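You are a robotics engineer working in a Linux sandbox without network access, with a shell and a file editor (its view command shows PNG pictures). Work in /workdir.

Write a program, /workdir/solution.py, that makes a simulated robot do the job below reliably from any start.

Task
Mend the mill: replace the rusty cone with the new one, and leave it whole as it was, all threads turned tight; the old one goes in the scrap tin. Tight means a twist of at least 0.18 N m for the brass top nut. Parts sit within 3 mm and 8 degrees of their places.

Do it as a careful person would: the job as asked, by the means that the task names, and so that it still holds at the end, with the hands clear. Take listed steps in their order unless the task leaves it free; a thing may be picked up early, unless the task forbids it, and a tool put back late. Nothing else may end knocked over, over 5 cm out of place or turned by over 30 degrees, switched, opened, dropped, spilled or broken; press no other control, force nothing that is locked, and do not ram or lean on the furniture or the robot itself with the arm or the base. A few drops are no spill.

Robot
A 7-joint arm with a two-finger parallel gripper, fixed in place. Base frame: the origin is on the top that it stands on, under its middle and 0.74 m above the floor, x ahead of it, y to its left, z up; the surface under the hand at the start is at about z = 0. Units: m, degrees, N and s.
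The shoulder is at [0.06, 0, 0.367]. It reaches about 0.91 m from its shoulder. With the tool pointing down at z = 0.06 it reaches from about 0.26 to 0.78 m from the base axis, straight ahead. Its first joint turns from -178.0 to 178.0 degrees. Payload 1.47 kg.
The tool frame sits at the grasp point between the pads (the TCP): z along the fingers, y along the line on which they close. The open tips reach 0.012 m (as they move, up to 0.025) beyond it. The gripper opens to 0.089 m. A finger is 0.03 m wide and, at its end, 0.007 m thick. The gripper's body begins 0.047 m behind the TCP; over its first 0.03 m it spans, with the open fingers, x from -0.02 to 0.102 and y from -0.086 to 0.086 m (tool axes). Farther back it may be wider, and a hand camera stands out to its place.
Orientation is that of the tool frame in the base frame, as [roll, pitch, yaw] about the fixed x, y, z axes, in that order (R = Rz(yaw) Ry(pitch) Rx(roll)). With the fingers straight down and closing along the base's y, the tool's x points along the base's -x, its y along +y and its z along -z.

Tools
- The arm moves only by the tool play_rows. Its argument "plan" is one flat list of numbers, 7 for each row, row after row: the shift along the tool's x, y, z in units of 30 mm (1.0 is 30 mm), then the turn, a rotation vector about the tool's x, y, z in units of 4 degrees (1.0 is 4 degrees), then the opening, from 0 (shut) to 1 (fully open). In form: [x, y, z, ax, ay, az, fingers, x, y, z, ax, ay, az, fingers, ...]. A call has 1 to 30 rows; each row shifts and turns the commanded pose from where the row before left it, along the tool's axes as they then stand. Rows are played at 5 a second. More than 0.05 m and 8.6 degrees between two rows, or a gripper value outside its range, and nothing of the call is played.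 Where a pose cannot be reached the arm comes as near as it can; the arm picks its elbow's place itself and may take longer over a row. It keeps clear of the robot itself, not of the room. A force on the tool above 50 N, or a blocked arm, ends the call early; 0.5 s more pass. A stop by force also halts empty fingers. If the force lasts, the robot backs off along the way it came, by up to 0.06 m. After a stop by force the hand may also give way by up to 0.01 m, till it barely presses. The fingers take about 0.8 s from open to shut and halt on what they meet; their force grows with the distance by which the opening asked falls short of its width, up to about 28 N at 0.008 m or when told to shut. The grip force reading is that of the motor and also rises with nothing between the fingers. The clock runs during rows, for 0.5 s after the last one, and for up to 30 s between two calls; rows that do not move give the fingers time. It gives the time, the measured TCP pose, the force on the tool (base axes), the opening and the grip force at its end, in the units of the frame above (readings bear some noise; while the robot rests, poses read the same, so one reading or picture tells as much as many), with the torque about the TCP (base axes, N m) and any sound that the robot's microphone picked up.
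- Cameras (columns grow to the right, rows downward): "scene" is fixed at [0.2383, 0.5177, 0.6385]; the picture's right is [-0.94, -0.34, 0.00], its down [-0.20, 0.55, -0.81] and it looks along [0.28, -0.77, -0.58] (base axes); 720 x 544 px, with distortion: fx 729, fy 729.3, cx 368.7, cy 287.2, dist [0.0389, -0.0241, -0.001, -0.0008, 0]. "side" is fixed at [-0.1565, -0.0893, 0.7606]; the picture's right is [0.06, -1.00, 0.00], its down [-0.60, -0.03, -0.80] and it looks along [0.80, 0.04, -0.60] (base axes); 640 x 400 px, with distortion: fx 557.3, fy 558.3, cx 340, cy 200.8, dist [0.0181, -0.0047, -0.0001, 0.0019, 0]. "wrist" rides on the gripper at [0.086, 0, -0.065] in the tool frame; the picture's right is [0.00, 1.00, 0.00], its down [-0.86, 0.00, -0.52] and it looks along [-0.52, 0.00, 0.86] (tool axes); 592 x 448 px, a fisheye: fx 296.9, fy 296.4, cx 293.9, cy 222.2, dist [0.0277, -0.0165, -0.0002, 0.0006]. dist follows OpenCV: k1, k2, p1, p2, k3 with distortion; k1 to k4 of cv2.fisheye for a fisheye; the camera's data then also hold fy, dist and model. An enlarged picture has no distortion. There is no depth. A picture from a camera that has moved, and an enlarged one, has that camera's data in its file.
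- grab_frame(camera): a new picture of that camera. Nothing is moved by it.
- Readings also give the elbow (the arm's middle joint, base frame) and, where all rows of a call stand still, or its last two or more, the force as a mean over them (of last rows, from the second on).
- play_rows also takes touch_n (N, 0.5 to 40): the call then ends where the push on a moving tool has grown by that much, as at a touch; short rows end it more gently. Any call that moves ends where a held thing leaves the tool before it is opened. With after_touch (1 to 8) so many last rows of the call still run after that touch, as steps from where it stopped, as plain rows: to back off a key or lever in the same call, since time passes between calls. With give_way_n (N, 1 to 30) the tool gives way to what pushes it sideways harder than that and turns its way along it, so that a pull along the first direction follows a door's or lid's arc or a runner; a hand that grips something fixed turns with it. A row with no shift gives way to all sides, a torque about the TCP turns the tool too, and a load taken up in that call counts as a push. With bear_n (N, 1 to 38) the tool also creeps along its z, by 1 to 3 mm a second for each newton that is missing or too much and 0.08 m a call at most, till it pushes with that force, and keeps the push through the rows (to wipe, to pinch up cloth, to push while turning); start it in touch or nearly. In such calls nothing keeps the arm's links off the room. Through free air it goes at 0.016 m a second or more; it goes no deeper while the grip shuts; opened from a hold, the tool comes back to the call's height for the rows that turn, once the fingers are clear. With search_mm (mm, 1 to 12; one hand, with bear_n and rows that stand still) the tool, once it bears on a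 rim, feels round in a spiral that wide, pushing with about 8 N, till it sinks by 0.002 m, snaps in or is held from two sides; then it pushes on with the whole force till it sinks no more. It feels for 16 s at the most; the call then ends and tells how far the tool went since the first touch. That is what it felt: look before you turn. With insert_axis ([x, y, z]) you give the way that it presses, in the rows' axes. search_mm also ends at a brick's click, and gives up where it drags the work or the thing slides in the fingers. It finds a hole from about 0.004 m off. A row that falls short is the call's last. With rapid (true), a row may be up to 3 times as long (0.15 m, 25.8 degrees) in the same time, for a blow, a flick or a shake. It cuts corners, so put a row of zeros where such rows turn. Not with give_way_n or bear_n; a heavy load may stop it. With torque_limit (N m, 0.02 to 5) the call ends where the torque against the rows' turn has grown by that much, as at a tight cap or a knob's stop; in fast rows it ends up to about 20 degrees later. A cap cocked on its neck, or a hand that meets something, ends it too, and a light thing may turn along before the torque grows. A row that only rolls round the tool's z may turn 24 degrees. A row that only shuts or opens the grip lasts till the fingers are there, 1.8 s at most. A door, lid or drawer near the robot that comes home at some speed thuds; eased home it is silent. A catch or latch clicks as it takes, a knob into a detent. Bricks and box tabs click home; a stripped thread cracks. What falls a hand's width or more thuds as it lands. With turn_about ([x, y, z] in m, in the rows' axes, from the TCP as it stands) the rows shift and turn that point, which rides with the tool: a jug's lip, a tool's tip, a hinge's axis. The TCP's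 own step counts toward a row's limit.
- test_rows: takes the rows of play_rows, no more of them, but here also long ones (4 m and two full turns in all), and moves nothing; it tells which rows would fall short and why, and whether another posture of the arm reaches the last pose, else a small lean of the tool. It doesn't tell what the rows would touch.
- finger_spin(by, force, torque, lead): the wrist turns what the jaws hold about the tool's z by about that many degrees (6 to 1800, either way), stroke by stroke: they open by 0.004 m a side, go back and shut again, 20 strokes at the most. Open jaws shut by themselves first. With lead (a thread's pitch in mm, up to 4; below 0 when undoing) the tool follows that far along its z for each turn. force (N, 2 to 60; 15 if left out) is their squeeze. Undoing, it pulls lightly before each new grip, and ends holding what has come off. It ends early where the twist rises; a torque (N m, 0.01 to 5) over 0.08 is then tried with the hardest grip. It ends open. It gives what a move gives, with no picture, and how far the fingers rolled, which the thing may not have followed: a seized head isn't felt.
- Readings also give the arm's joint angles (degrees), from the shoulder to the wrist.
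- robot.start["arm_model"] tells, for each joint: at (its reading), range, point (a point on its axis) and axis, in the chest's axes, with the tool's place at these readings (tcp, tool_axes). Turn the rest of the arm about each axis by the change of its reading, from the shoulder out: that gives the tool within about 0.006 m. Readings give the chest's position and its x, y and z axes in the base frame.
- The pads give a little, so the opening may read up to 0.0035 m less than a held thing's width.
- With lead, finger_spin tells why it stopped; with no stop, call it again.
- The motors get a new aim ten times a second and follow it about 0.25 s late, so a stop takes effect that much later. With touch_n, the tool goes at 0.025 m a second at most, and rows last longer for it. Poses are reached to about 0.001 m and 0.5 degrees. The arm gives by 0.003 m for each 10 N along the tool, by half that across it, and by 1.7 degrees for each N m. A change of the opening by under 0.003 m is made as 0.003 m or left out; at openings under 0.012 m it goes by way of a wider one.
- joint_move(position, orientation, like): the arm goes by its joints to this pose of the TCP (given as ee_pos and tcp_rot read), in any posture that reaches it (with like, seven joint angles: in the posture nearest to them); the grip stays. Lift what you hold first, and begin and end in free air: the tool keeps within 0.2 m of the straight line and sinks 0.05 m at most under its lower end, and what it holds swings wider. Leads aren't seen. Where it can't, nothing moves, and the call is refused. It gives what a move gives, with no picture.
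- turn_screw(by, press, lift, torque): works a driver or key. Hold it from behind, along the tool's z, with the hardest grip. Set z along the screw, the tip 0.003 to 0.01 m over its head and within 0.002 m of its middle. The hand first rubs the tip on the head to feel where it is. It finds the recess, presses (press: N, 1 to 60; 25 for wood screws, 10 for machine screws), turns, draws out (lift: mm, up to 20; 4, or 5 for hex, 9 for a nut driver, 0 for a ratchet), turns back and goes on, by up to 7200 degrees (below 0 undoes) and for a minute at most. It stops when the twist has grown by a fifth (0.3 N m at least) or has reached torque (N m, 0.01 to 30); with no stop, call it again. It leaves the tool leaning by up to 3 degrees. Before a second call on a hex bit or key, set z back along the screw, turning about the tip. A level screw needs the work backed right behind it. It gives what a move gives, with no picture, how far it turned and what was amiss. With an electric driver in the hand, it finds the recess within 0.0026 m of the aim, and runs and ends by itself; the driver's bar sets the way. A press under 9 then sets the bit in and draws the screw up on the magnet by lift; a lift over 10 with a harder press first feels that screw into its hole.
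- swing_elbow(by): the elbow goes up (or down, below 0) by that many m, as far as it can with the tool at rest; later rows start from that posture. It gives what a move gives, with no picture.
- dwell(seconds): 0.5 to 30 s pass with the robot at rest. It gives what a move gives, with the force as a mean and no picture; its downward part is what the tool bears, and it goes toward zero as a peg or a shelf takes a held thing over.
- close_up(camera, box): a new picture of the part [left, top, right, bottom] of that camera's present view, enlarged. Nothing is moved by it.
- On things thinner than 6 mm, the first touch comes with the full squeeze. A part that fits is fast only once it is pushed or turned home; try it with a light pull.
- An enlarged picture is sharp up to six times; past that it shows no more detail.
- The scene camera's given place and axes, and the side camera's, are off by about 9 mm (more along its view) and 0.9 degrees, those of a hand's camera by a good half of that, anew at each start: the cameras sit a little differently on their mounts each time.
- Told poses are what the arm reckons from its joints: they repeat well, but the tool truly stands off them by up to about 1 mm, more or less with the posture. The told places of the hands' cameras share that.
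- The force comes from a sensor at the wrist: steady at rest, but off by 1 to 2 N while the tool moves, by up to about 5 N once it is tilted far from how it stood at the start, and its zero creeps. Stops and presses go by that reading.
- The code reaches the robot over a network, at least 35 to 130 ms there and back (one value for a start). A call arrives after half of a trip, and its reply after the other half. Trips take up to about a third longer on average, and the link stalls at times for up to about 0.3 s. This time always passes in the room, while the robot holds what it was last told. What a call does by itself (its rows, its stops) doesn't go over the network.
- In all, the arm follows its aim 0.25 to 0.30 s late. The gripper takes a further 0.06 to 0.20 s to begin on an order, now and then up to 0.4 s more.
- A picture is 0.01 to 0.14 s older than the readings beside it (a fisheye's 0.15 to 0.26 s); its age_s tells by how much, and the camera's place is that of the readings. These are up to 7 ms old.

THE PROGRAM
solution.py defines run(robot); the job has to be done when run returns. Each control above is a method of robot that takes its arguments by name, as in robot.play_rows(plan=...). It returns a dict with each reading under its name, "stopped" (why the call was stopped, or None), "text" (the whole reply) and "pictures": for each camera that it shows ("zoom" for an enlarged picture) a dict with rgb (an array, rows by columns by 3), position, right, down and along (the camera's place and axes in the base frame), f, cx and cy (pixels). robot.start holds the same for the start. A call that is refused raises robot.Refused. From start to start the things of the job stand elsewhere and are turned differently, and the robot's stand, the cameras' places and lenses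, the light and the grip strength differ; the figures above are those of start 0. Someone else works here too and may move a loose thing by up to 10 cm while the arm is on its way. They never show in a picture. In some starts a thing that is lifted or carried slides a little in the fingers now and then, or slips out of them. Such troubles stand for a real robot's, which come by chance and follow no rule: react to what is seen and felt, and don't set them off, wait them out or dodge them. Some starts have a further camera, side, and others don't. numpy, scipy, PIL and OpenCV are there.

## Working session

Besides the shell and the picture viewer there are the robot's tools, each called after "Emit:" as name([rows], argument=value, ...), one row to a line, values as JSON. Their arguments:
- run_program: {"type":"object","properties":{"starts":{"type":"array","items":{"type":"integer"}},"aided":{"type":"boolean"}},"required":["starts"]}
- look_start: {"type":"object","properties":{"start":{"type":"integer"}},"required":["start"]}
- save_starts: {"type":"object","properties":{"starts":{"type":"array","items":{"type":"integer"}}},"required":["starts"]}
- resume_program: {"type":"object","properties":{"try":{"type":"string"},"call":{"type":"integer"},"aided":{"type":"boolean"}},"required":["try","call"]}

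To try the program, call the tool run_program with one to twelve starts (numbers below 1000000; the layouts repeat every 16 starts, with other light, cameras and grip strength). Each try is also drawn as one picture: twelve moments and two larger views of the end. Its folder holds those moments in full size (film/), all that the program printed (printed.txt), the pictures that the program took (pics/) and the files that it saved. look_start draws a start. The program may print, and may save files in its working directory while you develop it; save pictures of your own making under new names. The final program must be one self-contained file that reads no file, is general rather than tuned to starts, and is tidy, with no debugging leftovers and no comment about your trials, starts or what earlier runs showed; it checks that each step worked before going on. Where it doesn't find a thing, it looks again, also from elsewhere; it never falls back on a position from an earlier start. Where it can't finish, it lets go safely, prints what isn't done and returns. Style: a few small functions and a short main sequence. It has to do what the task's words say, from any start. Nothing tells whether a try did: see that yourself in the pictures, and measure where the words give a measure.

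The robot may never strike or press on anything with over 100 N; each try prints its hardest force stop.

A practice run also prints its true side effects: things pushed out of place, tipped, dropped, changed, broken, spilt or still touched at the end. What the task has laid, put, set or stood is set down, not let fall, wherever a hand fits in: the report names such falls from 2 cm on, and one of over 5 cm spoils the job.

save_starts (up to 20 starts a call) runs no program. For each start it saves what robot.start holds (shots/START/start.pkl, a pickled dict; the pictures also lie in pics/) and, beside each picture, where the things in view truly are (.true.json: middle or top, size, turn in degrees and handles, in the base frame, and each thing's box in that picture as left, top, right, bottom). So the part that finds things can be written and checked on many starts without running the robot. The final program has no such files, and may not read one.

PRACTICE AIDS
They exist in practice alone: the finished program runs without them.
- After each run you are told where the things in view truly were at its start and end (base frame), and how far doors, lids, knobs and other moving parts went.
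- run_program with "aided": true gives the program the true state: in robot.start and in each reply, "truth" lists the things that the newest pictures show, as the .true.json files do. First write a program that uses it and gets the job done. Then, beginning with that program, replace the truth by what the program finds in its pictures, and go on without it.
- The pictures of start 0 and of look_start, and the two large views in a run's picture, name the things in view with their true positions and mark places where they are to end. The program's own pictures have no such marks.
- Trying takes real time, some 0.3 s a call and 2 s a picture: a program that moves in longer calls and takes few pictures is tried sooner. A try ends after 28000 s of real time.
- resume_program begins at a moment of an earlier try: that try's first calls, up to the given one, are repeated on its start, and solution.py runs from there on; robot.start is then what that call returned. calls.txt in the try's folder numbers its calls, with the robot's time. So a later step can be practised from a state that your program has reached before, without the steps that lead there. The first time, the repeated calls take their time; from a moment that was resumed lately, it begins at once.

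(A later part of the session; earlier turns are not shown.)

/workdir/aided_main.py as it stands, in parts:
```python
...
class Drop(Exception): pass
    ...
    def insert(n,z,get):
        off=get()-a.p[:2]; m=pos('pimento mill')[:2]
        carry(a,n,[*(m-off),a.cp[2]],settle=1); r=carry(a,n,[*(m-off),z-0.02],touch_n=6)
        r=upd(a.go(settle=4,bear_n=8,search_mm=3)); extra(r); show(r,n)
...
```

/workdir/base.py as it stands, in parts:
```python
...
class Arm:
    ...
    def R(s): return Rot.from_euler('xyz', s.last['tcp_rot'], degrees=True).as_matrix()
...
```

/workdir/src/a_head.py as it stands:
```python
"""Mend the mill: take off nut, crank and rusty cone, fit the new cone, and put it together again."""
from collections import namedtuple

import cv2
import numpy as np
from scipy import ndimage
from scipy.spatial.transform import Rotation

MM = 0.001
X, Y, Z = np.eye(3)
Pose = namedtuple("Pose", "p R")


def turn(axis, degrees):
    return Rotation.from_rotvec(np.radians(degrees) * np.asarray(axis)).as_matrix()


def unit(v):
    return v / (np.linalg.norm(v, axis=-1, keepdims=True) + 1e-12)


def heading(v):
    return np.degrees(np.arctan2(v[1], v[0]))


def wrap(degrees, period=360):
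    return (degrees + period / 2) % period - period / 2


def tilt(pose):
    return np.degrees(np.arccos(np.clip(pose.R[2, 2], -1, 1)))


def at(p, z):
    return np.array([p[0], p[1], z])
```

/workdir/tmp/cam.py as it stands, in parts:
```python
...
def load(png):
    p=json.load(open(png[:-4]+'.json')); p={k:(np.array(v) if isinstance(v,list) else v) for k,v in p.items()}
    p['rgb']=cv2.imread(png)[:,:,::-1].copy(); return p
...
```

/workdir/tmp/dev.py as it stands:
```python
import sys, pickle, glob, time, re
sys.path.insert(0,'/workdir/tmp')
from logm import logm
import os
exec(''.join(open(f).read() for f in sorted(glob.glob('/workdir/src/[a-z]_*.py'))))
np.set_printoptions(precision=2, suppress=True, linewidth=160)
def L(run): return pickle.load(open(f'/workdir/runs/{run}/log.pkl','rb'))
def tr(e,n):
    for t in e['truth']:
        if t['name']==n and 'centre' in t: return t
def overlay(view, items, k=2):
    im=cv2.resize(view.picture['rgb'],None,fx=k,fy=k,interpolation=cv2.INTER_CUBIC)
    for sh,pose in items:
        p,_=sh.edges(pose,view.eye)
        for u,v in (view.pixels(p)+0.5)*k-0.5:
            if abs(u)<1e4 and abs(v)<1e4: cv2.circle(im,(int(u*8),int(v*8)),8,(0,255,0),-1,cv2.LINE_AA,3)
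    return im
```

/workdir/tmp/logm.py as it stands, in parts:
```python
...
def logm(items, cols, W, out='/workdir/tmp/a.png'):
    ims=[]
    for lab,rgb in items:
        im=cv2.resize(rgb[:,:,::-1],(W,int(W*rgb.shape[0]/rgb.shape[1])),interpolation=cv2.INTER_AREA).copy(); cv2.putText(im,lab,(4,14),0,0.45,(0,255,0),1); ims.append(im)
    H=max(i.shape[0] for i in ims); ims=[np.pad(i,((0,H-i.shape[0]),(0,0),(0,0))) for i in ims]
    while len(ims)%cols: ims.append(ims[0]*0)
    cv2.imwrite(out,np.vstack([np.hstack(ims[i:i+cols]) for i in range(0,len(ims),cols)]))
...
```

```bash
cd /workdir && cat tmp/t1.py tmp/t2.py tmp/logm.py tmp/mont.py; python3 -c "
import pickle
for r in ['010_start0','010_start1','010_start2','010_start3','011_start4']:
    L=pickle.load(open(f'runs/{r}/log.pkl','rb'))
    print(r,[(i,e['tag']) for i,e in enumerate(L)])
"; cat shots/3/pics/000_scene.true.json | head -c 3500
```

```text
from dev import *
l=L('010_start3'); out=[]
for e in [e for e in l if e['tag']=='zoom mill']:
    v=View(e['pic'],np.zeros(6)); m=tr(e,'pimento mill'); t=time.time()
    R=turn(Z,m['yaw'])
    (s,p),=search(MILL,[Pose(at(m['centre'],z),R) for z in np.arange(-0.012,0.013,0.002)],[v],0.02,0.001)
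    s2,p2=fit(MILL,p,[v],[.01,.01,.01,0,0,.1],0.003)
    print(s,p.p*1000,s2,p2.p*1000,m['centre'],time.time()-t)
    out.append(('',overlay(v,[(MILL,p2),(NUT,Pose(p2.p+0.151*Z,R)),(CRANK,Pose(p2.p+0.138*Z,R))])))
logm(out[:3:2],2,900)
from dev import *
from scipy.optimize import least_squares
l=L('011_start4')
# ring centre of the cone's bore, as a ray, in each view
RING=Shape([(0,[(4.6,40),(9,40),(9,52),(5.5,52),(4.6,51),(4.6,40)])],step=0.5)
obs=[]
for e in l:
    if e['tag']=='cone':
        v=View(e['pic'],np.zeros(6))
        (s,p),=search(RING,[Pose(np.array([.211,-.423,z]),np.eye(3)) for z in np.arange(-.012,.013,.003)],[v],0.015,0.0005)
        s2,p=fit(RING,p,[v],[.01,.01,.01,0,0,0],0.0008)
        obs.append((e,v.pixels(p.p+0.052*Z))); print(round(s,2),round(s2,2),p.p*1000)
def res(x): return np.concatenate([View(e['pic'],x[:6]).pixels(np.array([x[6],x[7],0.052])).astype(float)-uv for e,uv in obs]+[x[:3]/0.005,x[3:6]/0.009])
r=least_squares(res,[0,0,0,0,0,0,.211,-.423],diff_step=None,x_scale=1e-3,jac=lambda x:np.array([(res(x+d*1e-4)-res(x-d*1e-4))/2e-4 for d in np.eye(8)]).T)
print(r.x*1000,r.fun); np.save('mount4.npy',r.x[:6])
mount=r.x[:6]; out=[]
def section(e,c,half,zc,px=900):
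    v=View(e['pic'],mount); d=unit(at(np.array([*c,0])-v.eye,0)); side=np.cross(d,Z)
    lin=np.linspace(-half,half,px); P=at(c,zc)+lin[None,:,None]*side-lin[:,None,None]*Z
    im=cv2.remap(e['pic']['rgb'],v.pixels(P),None,cv2.INTER_CUBIC); im=(255*(im/255.)**0.7).astype(np.uint8)
    st=5 if half<0.04 else 10
    for k in range(-200,250,st):
        u=int(round((k*MM+half)/(2*half)*(px-1))); w=int(round((zc+half-k*MM)/(2*half)*(px-1)))
        for a,b in(((u,0),(u,px)),((0,w),(px,w))):
            o=im.copy(); cv2.line(o,a,b,(0,255,255),1); im=cv2.addWeighted(im,.6,o,.4,0)
        cv2.putText(im,str(k),(u+2,px-5),0,.4,(0,0,255)); cv2.putText(im,str(k),(2,w-2),0,.4,(0,0,255))
    return im
T={e['tag']:e for e in l}
logm([('',section(T['cone side'],r.x[6:8],0.033,0.027)),('',section(T['nut side'],[0.201,-0.601],0.019,0.011)),('',section(T['crank side'],[0.1316,-0.553],0.05,0.017)),('',section(T['mill side'],[0.39,-0.564],0.085,0.09))],2,900)
import pickle, sys, cv2, numpy as np
def logm(items, cols, W, out='/workdir/tmp/a.png'):
    ims=[]
    for lab,rgb in items:
        im=cv2.resize(rgb[:,:,::-1],(W,int(W*rgb.shape[0]/rgb.shape[1])),interpolation=cv2.INTER_AREA).copy(); cv2.putText(im,lab,(4,14),0,0.45,(0,255,0),1); ims.append(im)
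    H=max(i.shape[0] for i in ims); ims=[np.pad(i,((0,H-i.shape[0]),(0,0),(0,0))) for i in ims]
    while len(ims)%cols: ims.append(ims[0]*0)
    cv2.imwrite(out,np.vstack([np.hstack(ims[i:i+cols]) for i in range(0,len(ims),cols)]))
if __name__=='__main__':
    L=pickle.load(open(f'/workdir/runs/{sys.argv[1]}/log.pkl','rb'))
    sel=eval(sys.argv[4]) if len(sys.argv)>4 else range(len(L))
    logm([(f"{i} {L[i]['tag']}",L[i]['pic']['rgb']) for i in sel if i<len(L)],int(sys.argv[2]),int(sys.argv[3]))
import sys, cv2, numpy as np
out=sys.argv[1]; cols=int(sys.argv[2]); W=int(sys.argv[3]); fs=sys.argv[4:]
ims=[]
for f in fs:
    im=cv2.imread(f); h=int(im.shape[0]*W/im.shape[1]); im=cv2.resize(im,(W,h),interpolation=cv2.INTER_AREA if W<im.shape[1] else cv2.INTER_CUBIC)
    cv2.putText(im,'/'.join(f.split('/')[-3::2])[:-4],(4,14),0,0.45,(0,255,0),1); ims.append(im)
H=max(i.shape[0] for i in ims)
ims=[np.pad(i,((0,H-i.shape[0]),(0,0),(0,0))) for i in ims]
while len(ims)%cols: ims.append(ims[0]*0)
cv2.imwrite(out,np.vstack([np.hstack(ims[i:i+cols]) for i in range(0,len(ims),cols)]))
010_start0 [(0, 'survey'), (1, 'survey'), (2, 'survey'), (3, 'survey'), (4, 'hover new cone'), (5, 'zoom new cone'), (6, 'hover scrap tin'), (7, 'zoom scrap tin'), (8, 'hover mill'), (9, 'zoom mill'), (10, 'zoom mill'), (11, 'zoom mill'), (12, 'zoom mill low'), (13, 'held nut'), (14, 'mill crank'), (15, 'drop')]
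010_start1 [(0, 'survey'), (1, 'survey'), (2, 'survey'), (3, 'survey'), (4, 'hover new cone'), (5, 'zoom new cone'), (6, 'hover scrap tin'), (7, 'zoom scrap tin'), (8, 'hover mill'), (9, 'zoom mill'), (10, 'zoom mill'), (11, 'zoom mill'), (12, 'zoom mill low'), (13, 'held nut'), (14, 'mill crank'), (15, 'held crank'), (16, 'mill old'), (17, 'held old'), (18, 'tin held'), (19, 'near new cone'), (20, 'near new cone'), (21, 'held new'), (22, 'mill held new'), (23, 'mill new'), (24, 'near mill crank'), (25, 'held crank'), (26, 'mill held crank'), (27, 'mill crank'), (28, 'near brass top nut'), (29, 'held nut'), (30, 'mill held nut'), (31, 'mill end')]
010_start2 [(0, 'survey'), (1, 'survey'), (2, 'survey'), (3, 'survey'), (4, 'hover new cone'), (5, 'zoom new cone'), (6, 'hover scrap tin'), (7, 'zoom scrap tin'), (8, 'hover mill'), (9, 'zoom mill'), (10, 'zoom mill'), (11, 'zoom mill'), (12, 'zoom mill low'), (13, 'held nut'), (14, 'mill crank'), (15, 'held crank'), (16, 'mill old'), (17, 'held old'), (18, 'tin held'), (19, 'near new cone'), (20, 'drop')]
010_start3 [(0, 'survey'), (1, 'survey'), (2, 'survey'), (3, 'survey'), (4, 'hover new cone'), (5, 'zoom new cone'), (6, 'hover scrap tin'), (7, 'zoom scrap tin'), (8, 'hover mill'), (9, 'zoom mill'), (10, 'zoom mill'), (11, 'zoom mill'), (12, 'zoom mill low'), (13, 'held nut'), (14, 'mill crank'), (15, 'held crank'), (16, 'mill old'), (17, 'held old'), (18, 'tin held'), (19, 'near new cone'), (20, 'held new'), (21, 'mill held new'), (22, 'mill new'), (23, 'near mill crank'), (24, 'held crank'), (25, 'mill held crank'), (26, 'mill crank'), (27, 'near brass top nut'), (28, 'held nut'), (29, 'mill held nut'), (30, 'mill end')]
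011_start4 [(0, 'mill'), (1, 'mill'), (2, 'mill'), (3, 'mill'), (4, 'tin'), (5, 'cone'), (6, 'cone'), (7, 'cone'), (8, 'cone'), (9, 'cone'), (10, 'cone'), (11, 'cone'), (12, 'nut'), (13, 'crank'), (14, 'crank side'), (15, 'nut side'), (16, 'cone side'), (17, 'mill side'), (18, 'scene'), (19, 'side'), (20, 'scene'), (21, 'side')]
{"time_s": 0.0, "things": [{"name": "pimento mill", "centre": [0.227, -0.411, 0.081], "size": [0.12, 0.12, 0.161], "yaw": -101.0, "tilt": 0, "foot_top_z": [0.0, 0.161], "box": [253, 329, 344, 420]}, {"name": "new cone", "centre": [0.152, -0.544, 0.026], "size": [0.032, 0.03, 0.052], "yaw": 88.0, "tilt": 0, "foot_top_z": [0.0, 0.052], "box": [217, 422, 244, 442]}, {"name": "mill crank", "centre": [0.221, -0.444, 0.155], "size": [0.09, 0.024, 0.034], "yaw": -101.0, "tilt": 0, "foot_top_z": [0.138, 0.172], "box": [246, 355, 295, 402]}, {"name": "brass top nut", "centre": [0.227, -0.411, 0.161], "size": [0.027, 0.026, 0.021], "yaw": -101.0, "tilt": 0, "foot_top_z": [0.151, 0.172], "box": [275, 344, 295, 364]}, {"name": "rusty cone", "centre": [0.227, -0.411, 0.112], "size": [0.032, 0.03, 0.052], "yaw": -101.0, "tilt": 0, "foot_top_z": [0.086, 0.138], "box": [285, 357, 303, 374]}, {"name": "scrap tin", "top": [0.319, -0.578, 0.004], "size": [0.094, 0.094], "yaw": -114.0}, {"name": "wooden pusher", "centre": [0.165, -0.252, 0.035], "size": [0.032, 0.032, 0.069], "yaw": -90.0, "tilt": 0, "foot_top_z": [0.0, 0.069], "box": [296, 281, 319, 308]}, {"name": "grater crank", "centre": [0.308, -0.24, 0.016], "size": [0.09, 0.024, 0.032], "yaw": 0.0, "tilt": 0, "foot_top_z": [0.0, 0.032], "box": [350, 303, 390, 324]}, {"name": "thumb nut", "centre": [0.212, -0.186, 0.012], "size": [0.025, 0.024, 0.024], "yaw": -90.0, "tilt": 0, "foot_top_z": [0.0, 0.024], "box":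 [333, 274, 345, 286]}, {"name": "grater drum", "centre": [0.37, -0.158, 0.046], "size": [0.05, 0.05, 0.092], "yaw": -90.0, "tilt": 0, "foot_top_z": [0.0, 0.093], "box": [396, 271, 421, 303]}, {"name": "crank grip", "centre": [0.29, -0.15, 0.023], "size": [0.024, 0.024, 0.045], "yaw": -90.0, "tilt": 0, "foot_top_z": [0.0, 0.045], "box": [371, 267, 380, 284]}, {"name": "thumb nut", "centre": [0.15, -0.186, 0.012], "size": [0.025, 0.024, 0.024], "yaw": -90.0, "tilt": 0, "foot_top_z": [0.0, 0.024], "box": [309, 266, 320, 279]}, {"name": "pimento mill leaflet", "centre": [0.56, -0.437, 0.133], "size": [0.42, 0.193, 0.265], "yaw": -94.0, "tilt": 0, "foot_top_z": [0.0, 0.265], "box": [369, 305, 607, 617]}, {"name": "scrap tin", "centre": [0.319, -0.578, 0.011], "size": [0.1, 0.1, 0.022], "yaw": -114.0, "tilt": 0, "foot_top_z": [0.0, 0.022], "box": [267, 445, 348, 543]}]}
```

View /workdir/start0/pics/000_scene.png

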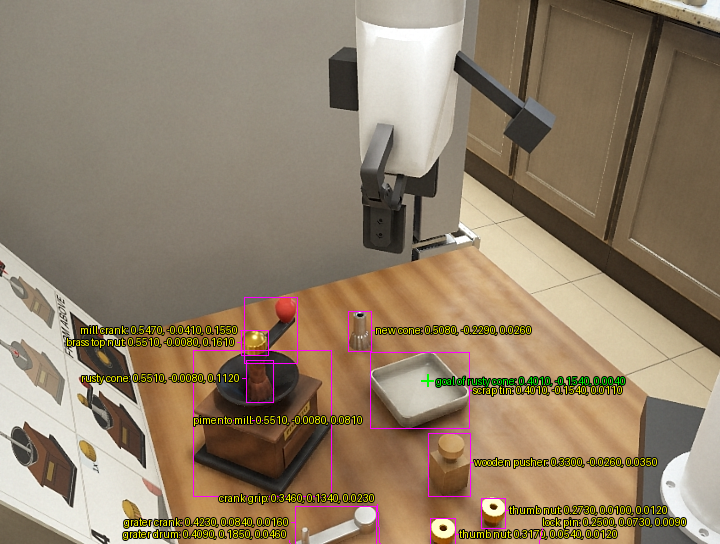

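```bash
cd /workdir/tmp && python3 -c "
from dev import *
it=[]
for r in ['010_start0','010_start1','010_start2','010_start3']:
    l=L(r); it+=[(r[-1]+' %d'%i,l[i]['pic']['rgb']) for i in range(4)]
logm(it,4,480)
print({k:v for k,v in l[0]['pic'].items() if k!='rgb'})
"
```

```text
{'position': array([-0.04, -0.42,  0.42]), 'right': array([0.91, 0.42, 0.  ]), 'down': array([ 0.36, -0.77,  0.52]), 'along': array([ 0.22, -0.47, -0.85]), 'f': 296.9, 'cx': 293.9, 'cy': 222.2, 'fy': 296.4, 'dist': array([ 0.03, -0.02, -0.  ,  0.  ]), 'model': 'fisheye', 'age_s': 0.236}
```

View /workdir/tmp/a.png

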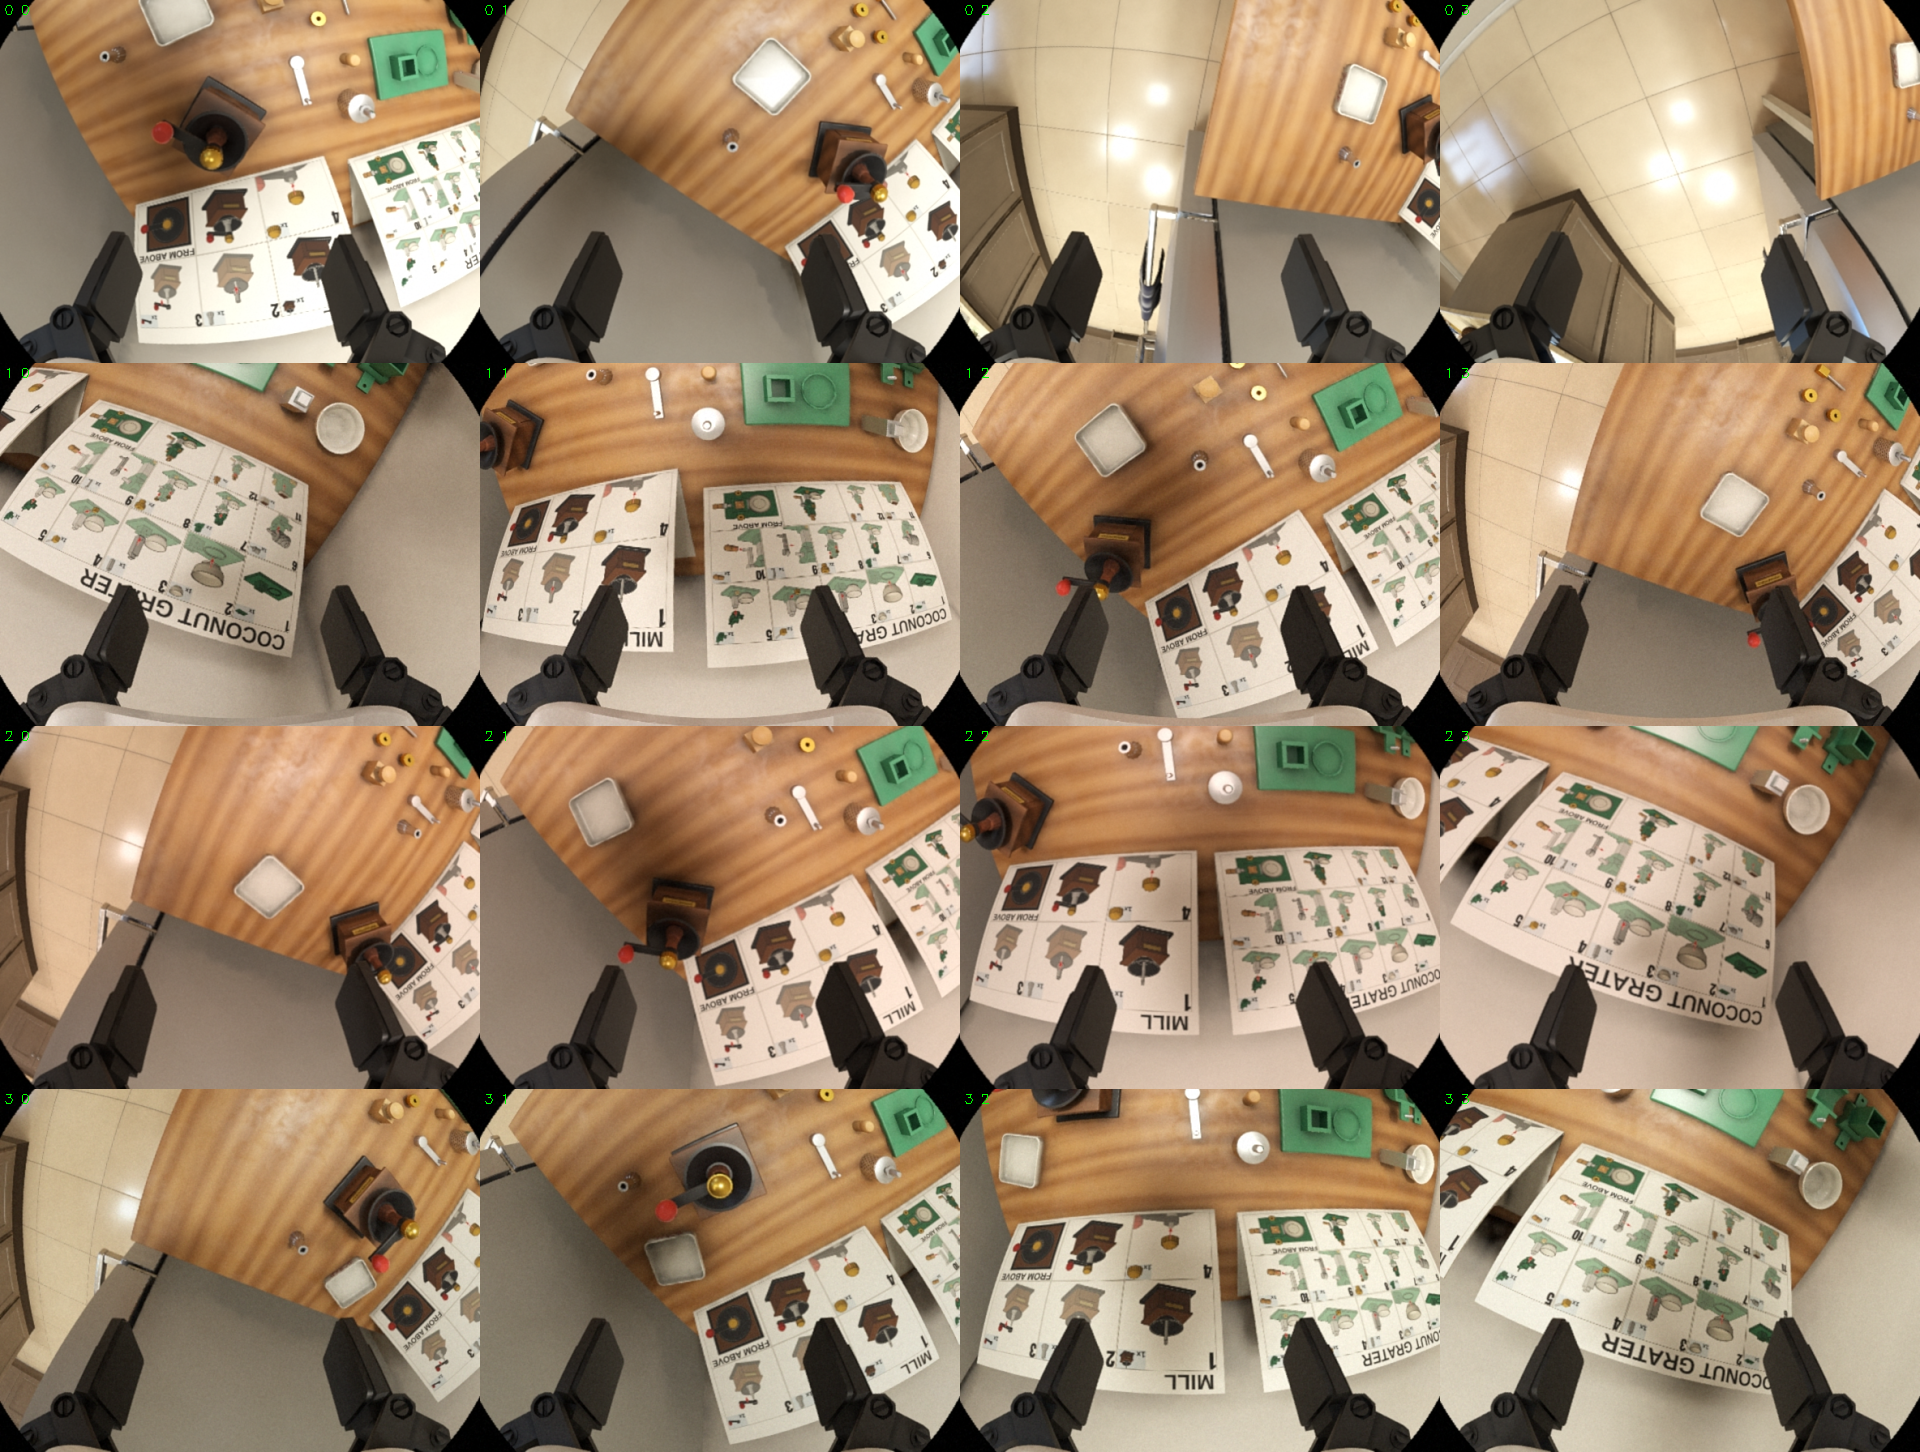

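```bash
cd /workdir && cat tmp/tab.py; python3 - <<'E'
import json,glob,numpy as np,pickle
for s in range(16):
    T={}
    for f in glob.glob(f'shots/{s}/pics/*.true.json'):
        for t in json.load(open(f))['things']:
            if 'centre' in t: T[t['name']]=t
    st=pickle.load(open(f'shots/{s}/start.pkl','rb'))
    def f(n):
        if n not in T: return '   -   '
        c=T[n]['centre']; return '(%.3f %.3f r%.2f a%4.0f y%4.0f)'%(c[0],c[1],np.hypot(c[0],c[1]),np.degrees(np.arctan2(c[1],c[0])),T[n]['yaw'])
    print(s,'mill',f('pimento mill'),'cone',f('new cone'),'tin',f('scrap tin'),'push',T['wooden pusher']['centre'][:2] if 'wooden pusher' in T else '', st['ee_pos'],st['tcp_rot'][2])
E
```

```text
import pickle, json, glob, sys
import numpy as np
for s in range(16):
    d=pickle.load(open(f'shots/{s}/start.pkl','rb'))
    T={}
    for f in glob.glob(f'shots/{s}/pics/*.true.json'):
        for t in json.load(open(f))['things']:
            if 'centre' in t: T[t['name']]=t
    print(s,d['ee_pos'],d['tcp_rot'],d['joint angles'],d['chest position'], list(d['pictures']), d['grip_width'])
    for n in ['pimento mill','mill crank','brass top nut','rusty cone','new cone','scrap tin','grater crank','wooden pusher']:
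        t=T.get(n)
        if t: print('    ',n,t['centre'],t['size'],t['yaw'],t['foot_top_z'], 'r=%.3f az=%.0f'%(np.hypot(*t['centre'][:2]),np.degrees(np.arctan2(t['centre'][1],t['centre'][0]))))
0 mill (0.551 -0.008 r0.55 a  -1 y -97) cone (0.508 -0.229 r0.56 a -24 y -17) tin (0.401 -0.154 r0.43 a -21 y -44) push [0.33, -0.026] [0.3799, 0.0299, 0.3732] -179.9
1 mill (0.301 -0.660 r0.73 a -65 y-132) cone (0.255 -0.430 r0.50 a -59 y 149) tin    -    push  [0.4293, -0.1725, 0.357] -180.0
2 mill (0.341 -0.596 r0.69 a -60 y-136) cone (0.289 -0.347 r0.45 a -50 y 111) tin    -    push [0.165, -0.302] [0.2422, -0.2969, 0.3589] 180.0
3 mill (0.227 -0.411 r0.47 a -61 y-101) cone (0.152 -0.544 r0.56 a -74 y  88) tin (0.319 -0.578 r0.66 a -61 y-114) push [0.165, -0.252] [0.2478, -0.3722, 0.3952] -179.9
4 mill (0.390 -0.564 r0.69 a -55 y -89) cone (0.211 -0.423 r0.47 a -63 y-178) tin (0.331 -0.371 r0.50 a -48 y 127) push [0.215, -0.252] [0.1584, -0.3341, 0.3654] -180.0
5 mill (0.633 -0.072 r0.64 a  -6 y -27) cone (0.494 -0.333 r0.60 a -34 y  47) tin (0.440 -0.164 r0.47 a -20 y  68) push  [0.3815, -0.3481, 0.3409] -179.9
6 mill (0.342 -0.511 r0.61 a -56 y -88) cone (0.195 -0.497 r0.53 a -69 y 119) tin    -    push  [-0.0897, -0.4302, 0.3929] 180.0
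7 mill (0.380 -0.501 r0.63 a -53 y -82) cone (0.316 -0.632 r0.71 a -63 y  50) tin    -    push  [0.3658, -0.2832, 0.4284] -179.9
8 mill (0.332 -0.474 r0.58 a -55 y -81) cone (0.211 -0.660 r0.69 a -72 y-101) tin (0.123 -0.557 r0.57 a -78 y -77) push  [-0.1131, -0.4983, 0.3643] 179.8
9 mill (0.387 -0.444 r0.59 a -49 y-107) cone (0.074 -0.564 r0.57 a -83 y  14) tin (0.222 -0.419 r0.47 a -62 y -46) push  [-0.008, -0.497, 0.3788] 180.0
10 mill (0.370 -0.410 r0.55 a -48 y -75) cone (0.205 -0.481 r0.52 a -67 y -50) tin (0.030 -0.503 r0.50 a -87 y 171) push [0.165, -0.252] [-0.03, -0.387, 0.405] -180.0
11 mill (0.341 -0.480 r0.59 a -55 y -40) cone (0.160 -0.730 r0.75 a -78 y  32) tin    -    push  [0.4297, -0.1722, 0.3466] -179.9
12 mill (0.097 -0.624 r0.63 a -81 y -50) cone (0.404 -0.427 r0.59 a -47 y 142) tin (0.272 -0.480 r0.55 a -60 y  20) push [0.215, -0.352] [0.0358, -0.4037, 0.3486] -180.0
13 mill (0.359 -0.619 r0.72 a -60 y -91) cone (0.228 -0.631 r0.67 a -70 y -77) tin (0.317 -0.411 r0.52 a -52 y-132) push [0.215, -0.302] [0.0434, -0.4367, 0.3426] 180.0
14 mill (0.387 -0.501 r0.63 a -52 y -76) cone (0.050 -0.486 r0.49 a -84 y -37) tin (0.203 -0.492 r0.53 a -68 y -75) push [0.215, -0.252] [0.1661, -0.3166, 0.3828] -180.0
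15 mill (0.351 -0.439 r0.56 a -51 y -95) cone (0.239 -0.703 r0.74 a -71 y -60) tin (0.207 -0.552 r0.59 a -69 y  87) push [0.165, -0.352] [0.0416, -0.4579, 0.3559] 180.0
```

```bash
cd /workdir/tmp && python3 logm.py 010_start3 6 320 "range(4,31)"
```

```text
(no output)
```

View /workdir/tmp/a.png

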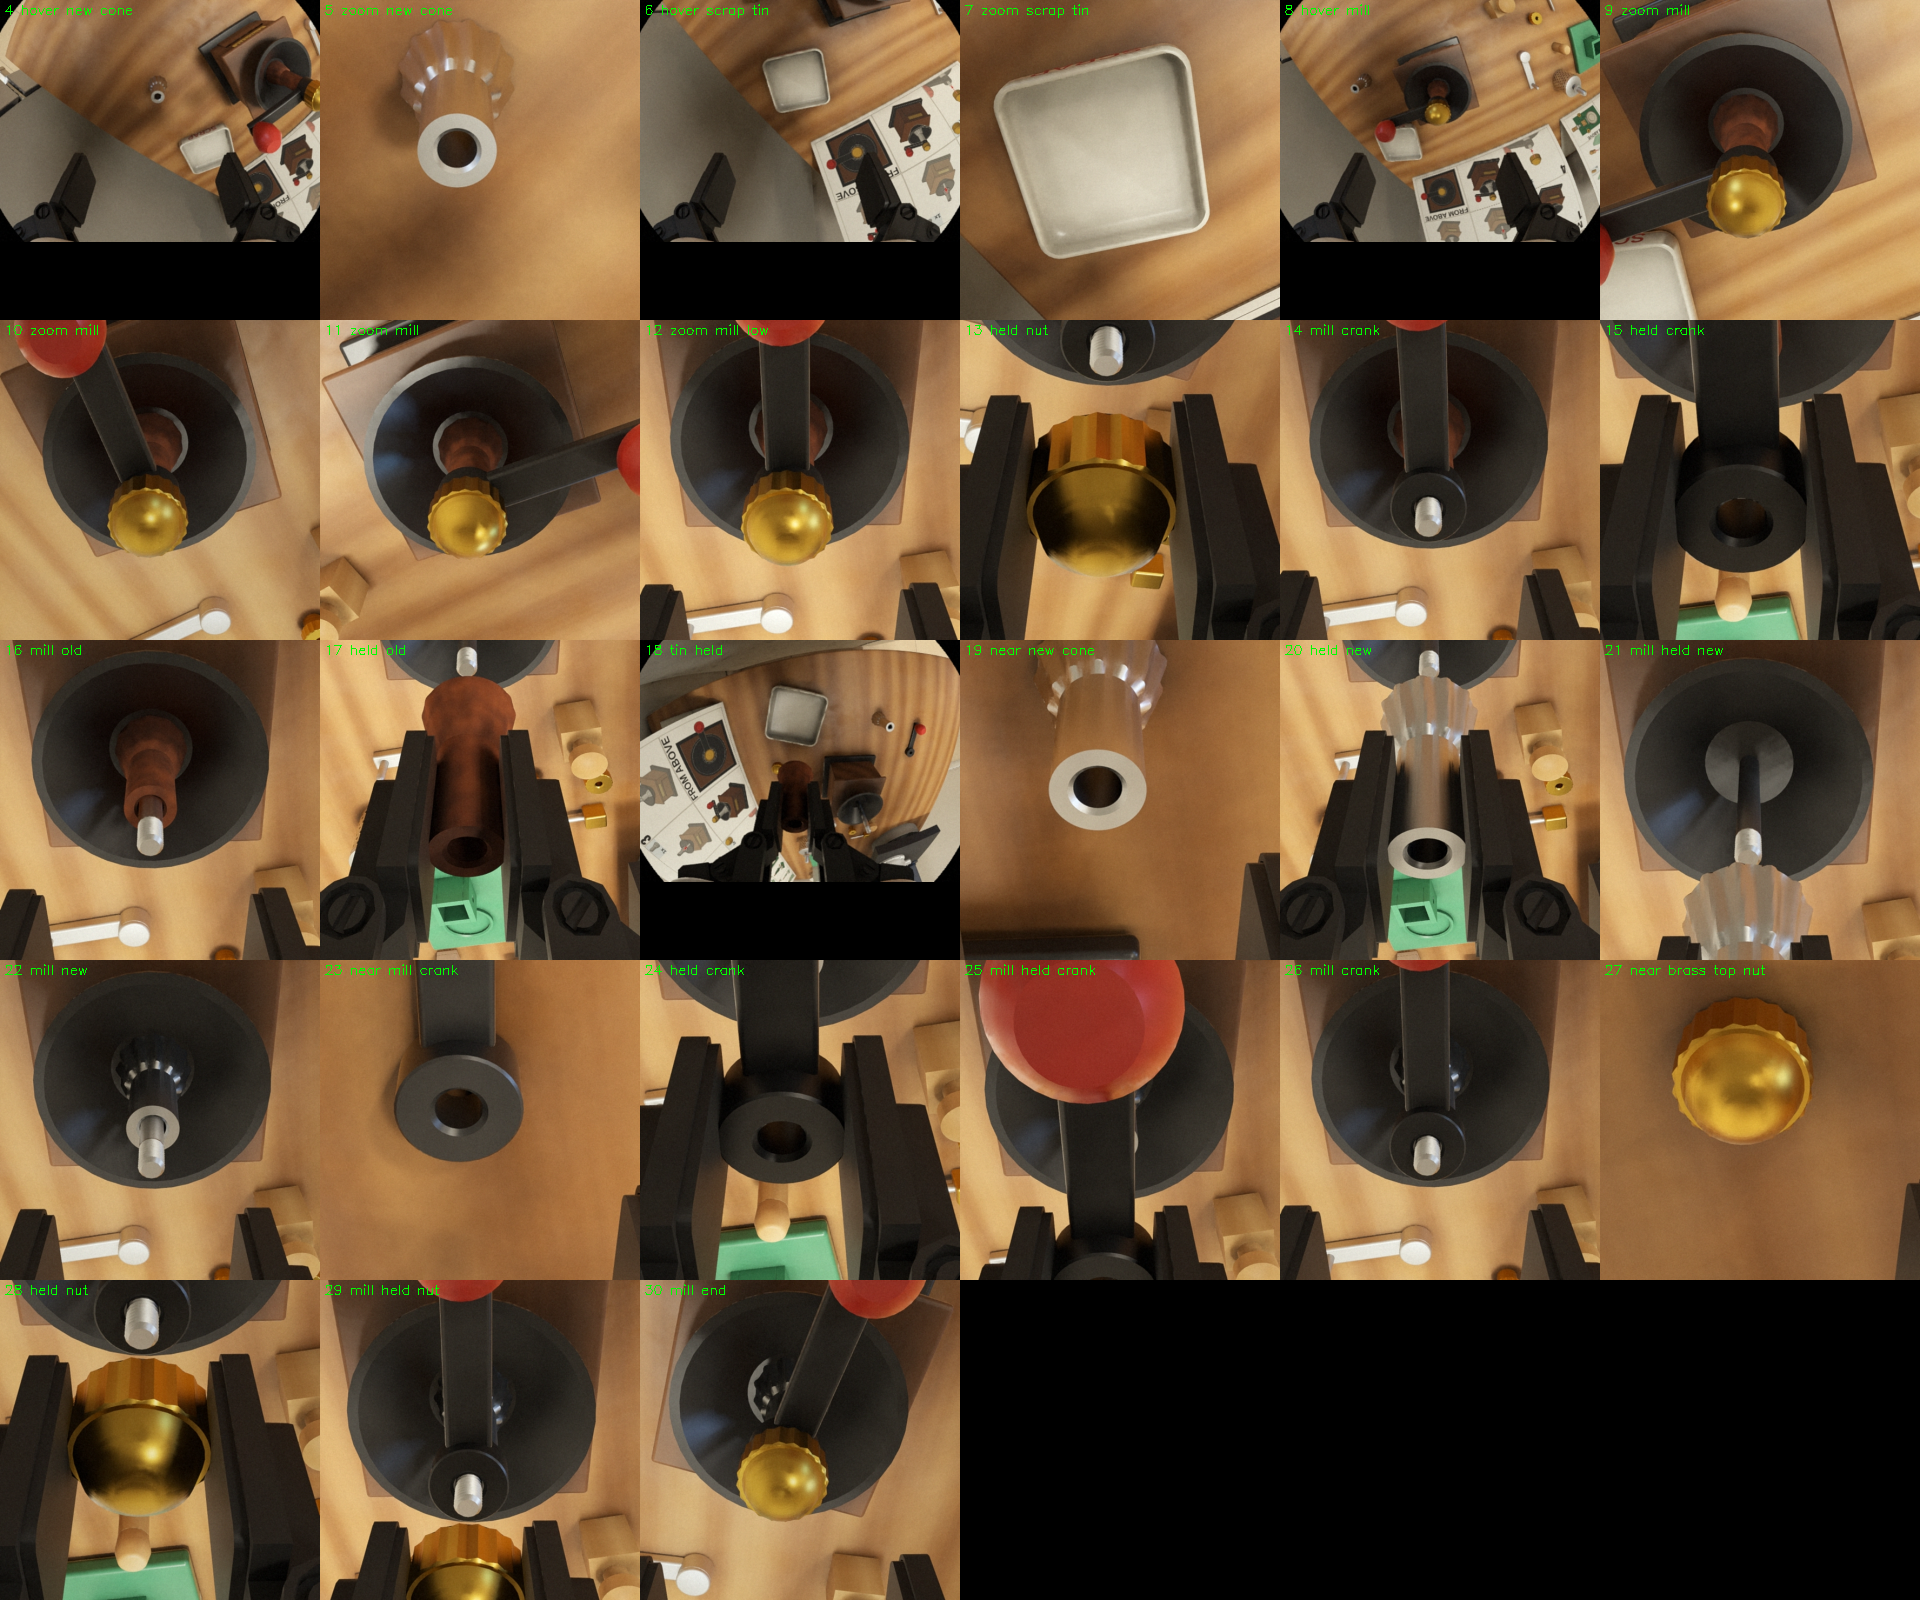

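```bash
cd /workdir && cat > src/b_shape.py <<'E'
# ---------------------------------------------------------------- shapes of the things

class Shape:
    """Turned solids (x of the axis, [(r, z), ...]) and boxes (low, high), all in mm."""

    def __init__(self, turned=(), boxes=(), step=1.0):
        self.boxes = np.reshape(boxes, (-1, 2, 3)) * MM
        self.sections, creases, skin = [], [], [np.zeros((0, 6))]
        for x, profile in turned:
            profile = np.array(profile, float)
            section = cv2.fillPoly(np.zeros((900, 300), np.uint8), [np.int32(profile * 5)], 1)
            self.sections.append((x * MM, cv2.erode(section, np.ones((3, 3), np.uint8))))
            sides = np.diff(profile, axis=0)
            for (r, z), a, b in zip(profile[1:], unit(sides), unit(sides[1:])):
                if a @ b < 0.85:
                    out = fan(int(2 * np.pi * r / step))
                    creases.append(np.c_[x * X + r * out + z * Z, np.cross(Z, out)])
            for start, side in zip(profile, sides):
                count, (dr, dz) = int(np.linalg.norm(side) / step) + 1, unit(side)
                for r, z in start + np.outer(np.arange(count) + 0.5, side / count):
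                    skin.append(np.c_[x * X + r * fan(90) + z * Z, dz * fan(90) - dr * Z])
        for low, high in self.boxes / MM:
            for axis, way in enumerate(np.eye(3)):
                along = np.arange(0, (high - low)[axis], step)[:, None]
                for corner in np.ndindex(2, 2):
                    start = np.where(np.insert(corner, axis, 0), high, low)
                    creases.append(np.c_[start + along * way, along * 0 + way])
        self.creases, self.skin = (np.vstack(a) * [MM, MM, MM, 1, 1, 1] for a in (creases, skin))
        self.points = np.vstack([self.creases, self.skin[::7]])[:, :3]

    def holds(self, p):
        """Which of the points (in the shape's own axes) lie inside it."""
        inside = np.zeros(p.shape[:-1], bool)
        for x, section in self.sections:
            r, z = np.hypot(p[..., 0] - x, p[..., 1]) * 5000, p[..., 2] * 5000
            inside |= (z > 0) & (section[np.clip(z, 0, 899).astype(int), np.minimum(r, 299).astype(int)] > 0)
        for low, high in self.boxes:
            inside |= np.all((p > low + 0.2 * MM) & (p < high - 0.2 * MM), -1)
        return inside

    def edges(self, pose, eye, most=1500):
        """Points on the edges that show from the eye, and the normals across them."""
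        eye = (eye - pose.p) @ pose.R
        rim = self.skin[abs(np.sum(unit(eye - self.skin[:, :3]) * self.skin[:, 3:], 1)) < 0.035]
        p = np.vstack([self.creases[:, :3], rim[:, :3]])
        ray = unit(eye - p)
        normal = np.vstack([unit(np.cross(ray[:len(self.creases)], self.creases[:, 3:])), rim[:, 3:]])
        p, ray, normal = (a[::len(p) // most + 1] for a in (p, ray, normal))
        seen = ~self.holds(p[:, None] + ray[:, None] * np.geomspace(MM, 0.1, 20)[:, None]).any(1)
        return pose.p + p[seen] @ pose.R.T, normal[seen] @ pose.R.T


E
cat >> src/a_head.py <<'E'
def fan(count):
    """Level unit vectors, evenly all round."""
    angle = np.arange(count) * 2 * np.pi / count
    return np.c_[np.cos(angle), np.sin(angle), 0 * angle]


E
cat > src/c_models.py <<'E'
NUT_SECTION = [(0, 13), (4, 13), (4, 0), (13, 0), (13, 11.7), (11.7, 12), (11.2, 14.5), (10, 17), (7.5, 19.4), (4, 21), (0, 21.2)]
HOPPER = [(0, 80), (22, 80), (47, 106), (43, 108.7), (18, 86), (0, 86)]
CASE = [((-60, -60, 0), (60, 60, 8)), ((-50, -50, 8), (50, 50, 75)), ((-56, -56, 75), (56, 56, 80))]
NUT = Shape([(0, NUT_SECTION)])
CONE = Shape([(0, [(4.5, 26), (4.5, 0), (15.3, 0), (11, 19.5), (9, 21.5), (9, 52), (5.5, 52), (4.5, 51), (4.5, 26)])])
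CRANK = Shape([(0, [(4.5, 6), (4.5, 0), (12, 0), (12, 13), (5.5, 13), (4.5, 12), (4.5, 6)]),
               (66, [(0, 7), (7, 7), (10, 12), (12, 20), (12, 27), (10.5, 31), (7, 34), (0, 34)])],
              [((10, -7, 1), (74, 7, 7))])
MILL = Shape([(0, HOPPER), (0, [(4, 86), (4, 160), (3, 161), (0, 161)])], CASE, step=2)
CAPPED_MILL = Shape([(0, HOPPER), (0, np.add(NUT_SECTION, (0, 151)))], CASE, step=2)
TIN = Shape(boxes=[((-40, -50, 0), (40, -47, 22)), ((-40, 47, 0), (40, 50, 22)),
                   ((-50, -40, 0), (-47, 40, 22)), ((47, -40, 0), (50, 40, 22))], step=2)


E
cat > src/d_vision.py <<'E'
# ---------------------------------------------------------------- finding shapes in pictures

class View:
    """A picture of the hand's camera. mount: shift and turn of the camera off its told place, in the tool's axes."""

    def __init__(self, picture, hand, mount):
        self.picture, self.hand, self.mount = picture, hand, mount
        self.rgb = picture["rgb"].astype(np.float32)
        self.tone = np.log(self.rgb + 30)
        self.blurred = {}

    @property
    def eye(self):
        return self.picture["position"] + self.hand.R @ self.mount[:3]

    def pixels(self, points):
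        cam = self.picture
        axes = Rotation.from_rotvec(self.hand.R @ self.mount[3:]).apply([cam["right"], cam["down"], cam["along"]])
        x, y, z = np.moveaxis((points - self.eye) @ axes.T, -1, 0)
        if cam.get("model") == "fisheye":
            r = np.hypot(x, y) + 1e-9
            angle = np.arctan2(r, z)
            scale = angle * np.polyval([*cam["dist"][::-1], 1], np.minimum(angle, 1.4) ** 2) / r
        else:
            scale = 1 / np.maximum(z, 1e-3)
        return np.float32(np.stack([cam["f"] * x * scale + cam["cx"], cam.get("fy", cam["f"]) * y * scale + cam["cy"]], -1))

    def sample(self, points, pitch):
        """The picture's tone at a sheet of points that lie pitch apart; NaN outside the picture."""
        blur = max(0.6, round(0.5 * pitch * self.picture["f"] / np.linalg.norm(points.mean((0, 1)) - self.eye), 1))
        if blur not in self.blurred:
            self.blurred[blur] = cv2.GaussianBlur(self.tone, (0, 0), blur)
        return cv2.remap(self.blurred[blur], self.pixels(points), None, cv2.INTER_LINEAR, borderValue=(np.nan,) * 3)


def sheet(centre, half, pitch):
    """A level square of points round the centre, indexed by x and y."""
    line = np.arange(-round(half / pitch), round(half / pitch) + 1) * pitch
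    return centre + line[:, None, None] * X + line[None, :, None] * Y


def grain(view, grid, pitch):
    """How the edges run on a level sheet: doubled angles of the gradient, as complex numbers up to 1."""
    tone = view.sample(grid, pitch)
    gx, gy = (np.nan_to_num(cv2.Sobel(tone, -1, 1 - k, k)) / 8 for k in (1, 0))
    xx, yy, xy = (np.einsum("ijk,ijk->ij", a, b) for a, b in ((gx, gx), (gy, gy), (gx, gy)))
    return (xx - yy + 2j * xy) / (xx + yy + 3 * 0.02 ** 2)


def search(shape, poses, views, centre, half, pitch, keep=1):
    """Slide each pose over a level square round the centre; gives the best (score, pose) at distinct places."""
    size, layers = 2 * round(half / pitch) + 1, {}
    margin = int(max(np.linalg.norm((shape.points @ R.T)[:, :2], axis=1).max() for _, R in poses) / pitch) + 3
    best, which = np.full((size, size), -1.0), np.zeros((size, size), int)
    for index, pose in enumerate(poses):
        total = np.zeros((size, size), np.float32)
        for v, view in enumerate(views):
            points, normals = shape.edges(Pose(at(centre, pose.p[2]), pose.R), view.eye, most=400)
            levels = np.round(points[:, 2] / (2 * pitch))
            ray = view.eye - points
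            points = points + ray * ((levels * 2 * pitch - points[:, 2]) / ray[:, 2])[:, None]
            cells = np.clip(np.round((points - centre)[:, :2] / pitch), -margin, margin).astype(int) + margin
            turns = np.exp(-2j * np.arctan2(normals[:, 1], normals[:, 0])) / len(points) / len(views)
            for level, (i, j), way in zip(levels, cells, turns.astype(np.complex64)):
                if (v, level) not in layers:
                    grid = sheet(at(centre, level * 2 * pitch), (size // 2 + margin) * pitch, pitch)
                    layers[v, level] = grain(view, grid, pitch)
                total += (layers[v, level][i:i + size, j:j + size] * way).real
        which[total > best] = index
        best = np.maximum(best, total)
    peaks = np.argwhere(best == ndimage.maximum_filter(best, int(0.02 / pitch) | 1))
    places = sheet(centre, half, pitch)
    return [(best[i, j], Pose(at(places[i, j], poses[which[i, j]].p[2]), poses[which[i, j]].R))
            for i, j in sorted(peaks, key=lambda cell: -best[tuple(cell)])[:keep]]


def offsets(shape, pose, view, reach):
    """For each edge point of the shape, how far along its normal the picture's edge lies, and how clear it is."""
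    points, normals = shape.edges(pose, view.eye)
    steps = np.linspace(-reach, reach, 17)
    tone = view.sample(points[:, None] + normals[:, None] * steps[:, None], reach / 4)
    slope = np.sqrt(np.mean((tone[:, 2:] - tone[:, :-2]) ** 2, -1))
    shown = np.isfinite(slope).all(1)
    points, normals, slope = points[shown], normals[shown], slope[shown]
    peak = (slope[:, 1:-1] >= slope[:, :-2]) & (slope[:, 1:-1] >= slope[:, 2:])
    merit = peak * np.sqrt(slope[:, 1:-1]) * np.exp(-(steps[2:-2] / reach) ** 2 * 2)
    k, row = merit.argmax(1), np.arange(len(points))
    a, b, c = slope[row, k], slope[row, k + 1], slope[row, k + 2]
    offset = steps[k + 2] + np.clip((c - a) / (4 * b - 2 * a - 2 * c + 1e-9), -0.5, 0.5) * reach / 8
    return points, normals, offset, peak[row, k] * b ** 2 / (b ** 2 + 0.03 ** 2)


def fit(shape, pose, views, spread, reach=1.5 * MM):
    """Move the pose, and with twelve spreads the camera's mount too, till the shape's edges lie on the pictures'.

    spread: how far each shift and turn (base axes) may be off. Gives the share of edges that fit, and the pose.
    """
    stiffness = np.maximum(np.pad(spread, (0, 12 - len(spread))), 1e-7) ** -2.0
    total = np.zeros(12)
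    for width in reach * np.array([1, 1, 0.7, 0.5, 0.5]):
        found = []
        for view in views:
            points, normals, offset, clear = offsets(shape, pose, view, width)
            found.append(np.c_[normals, np.cross(points - pose.p, normals), -normals @ view.hand.R,
                               np.cross(normals, points - view.eye) @ view.hand.R, offset, clear])
        rows, (offset, clear) = np.vstack(found)[:, :12], np.vstack(found)[:, 12:].T
        step = np.zeros(12)
        for _ in range(5):
            weighted = rows.T * clear / (width ** 2 + 4 * (offset - rows @ step) ** 2) ** 2 * width ** 2
            step = np.linalg.solve(weighted @ rows + np.diag(stiffness), weighted @ offset - stiffness * total)
        total += step
        pose = Pose(pose.p + step[:3], Rotation.from_rotvec(step[3:6]).as_matrix() @ pose.R)
        views[0].mount += step[6:]
    return np.sum(clear * (abs(offset) < width / 3)) / max(len(offset), 60), pose


E
cat > tmp/dev.py <<'E'
import sys, pickle, glob, time, re, os
sys.path.insert(0,'/workdir/tmp')
from logm import logm
exec(compile(''.join(open(f).read() for f in sorted(glob.glob('/workdir/src/[a-z]_*.py'))),'src','exec'))
np.set_printoptions(precision=2, suppress=True, linewidth=160)
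def L(run): return pickle.load(open(f'/workdir/runs/{run}/log.pkl','rb'))
def V(e,mount): return View(e['pic'],Pose(e['p'],e['R']),mount)
def tr(e,n):
    for t in e['truth']:
        if t['name']==n and 'centre' in t: return t
def overlay(view, items, k=2):
    im=cv2.resize(view.picture['rgb'],None,fx=k,fy=k,interpolation=cv2.INTER_CUBIC)
    im=(255*(im/255.)**0.75).astype(np.uint8)
    for sh,pose in items:
        p,_=sh.edges(pose,view.eye)
        for u,v in (view.pixels(p)+0.5)*k-0.5:
            if abs(u)<1e4 and abs(v)<1e4: cv2.circle(im,(int(u*8),int(v*8)),10,(0,255,0),-1,cv2.LINE_AA,3)
    return im
RUNS=['010_start0','010_start1','010_start2','010_start3']
E
cat > tmp/t3.py <<'E'
from dev import *
out=[]; M={}
for run in RUNS+['011_start4']:
    l=L(run); mount=np.zeros(6); t=time.time()
    es=[e for e in l if e['tag'] in('zoom mill','mill')]; vs=[V(e,mount) for e in es]
    m=tr(es[0],'pimento mill'); R=turn(Z,m['yaw']); sh=CAPPED_MILL if run[2]=='0' else MILL
    # each view alone, then the mean
    ps=[]
    for v in vs:
        (s,p),=search(sh,[Pose(z*Z,R) for z in np.arange(-0.012,0.013,0.004)],[v],np.array(m['centre']),0.02,0.0015)
        s2,p2=fit(sh,p,[v],[.01,.01,.01,0,0,.1],0.003); ps.append(p2)
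    c=at(np.mean([p.p for p in ps],0),0)
    mount[:3]=np.mean([(c-p.p)@v.hand.R for p,v in zip(ps,vs)],0)
    A=np.vstack([np.c_[np.eye(3)[:,:2],-v.hand.R] for v in vs]); x=np.linalg.lstsq(A,np.concatenate([p.p for p in ps]),rcond=None)[0]
    mount[:3]=x[2:]; p=Pose(at(x,0),ps[0].R)
    for reach in (3*MM,1.5*MM): s,p=fit(sh,p,vs,[.01,.01,0,0,0,.1]+[.005]*3+[.01]*3,reach)
    print(run,round(s,2),p.p*1000,round(heading(p.R[:,0]),1),m['centre'],m['yaw'],mount*1000,round(time.time()-t,1)); M[run]=mount
    if run in('010_start3','010_start1'): out.append(('',overlay(vs[1],[(sh,p)])))
pickle.dump(M,open('mounts.pkl','wb'))
logm(out,2,900)
E
cd tmp && python3 t3.py
```

```text
010_start0 0.29 [550.77  -8.2   -0.  ] -96.8 [0.551, -0.008, 0.081] -97.0 [ 1.52  2.37 -6.3  -2.6  -1.25  0.61] 1.3
010_start1 0.35 [ 300.78 -660.18   -0.  ] -131.6 [0.301, -0.66, 0.081] -132.0 [  0.37   1.62 -15.08  -2.15  -0.4    0.29] 1.0
010_start2 0.35 [ 340.63 -595.6     0.  ] -138.0 [0.341, -0.596, 0.081] -136.0 [  2.25  -6.18   3.68 -14.17  -7.96   0.85] 1.0
010_start3 0.37 [ 227.11 -410.36   -0.  ] -100.5 [0.227, -0.411, 0.081] -101.0 [-1.27  3.89 -6.46  0.   -0.69 -0.08] 1.0
011_start4 0.31 [ 389.82 -562.67    0.  ] -89.6 [0.39, -0.564, 0.081] -89.0 [12.91 -5.18 -4.33 -8.01 -5.51  0.41] 1.2
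```

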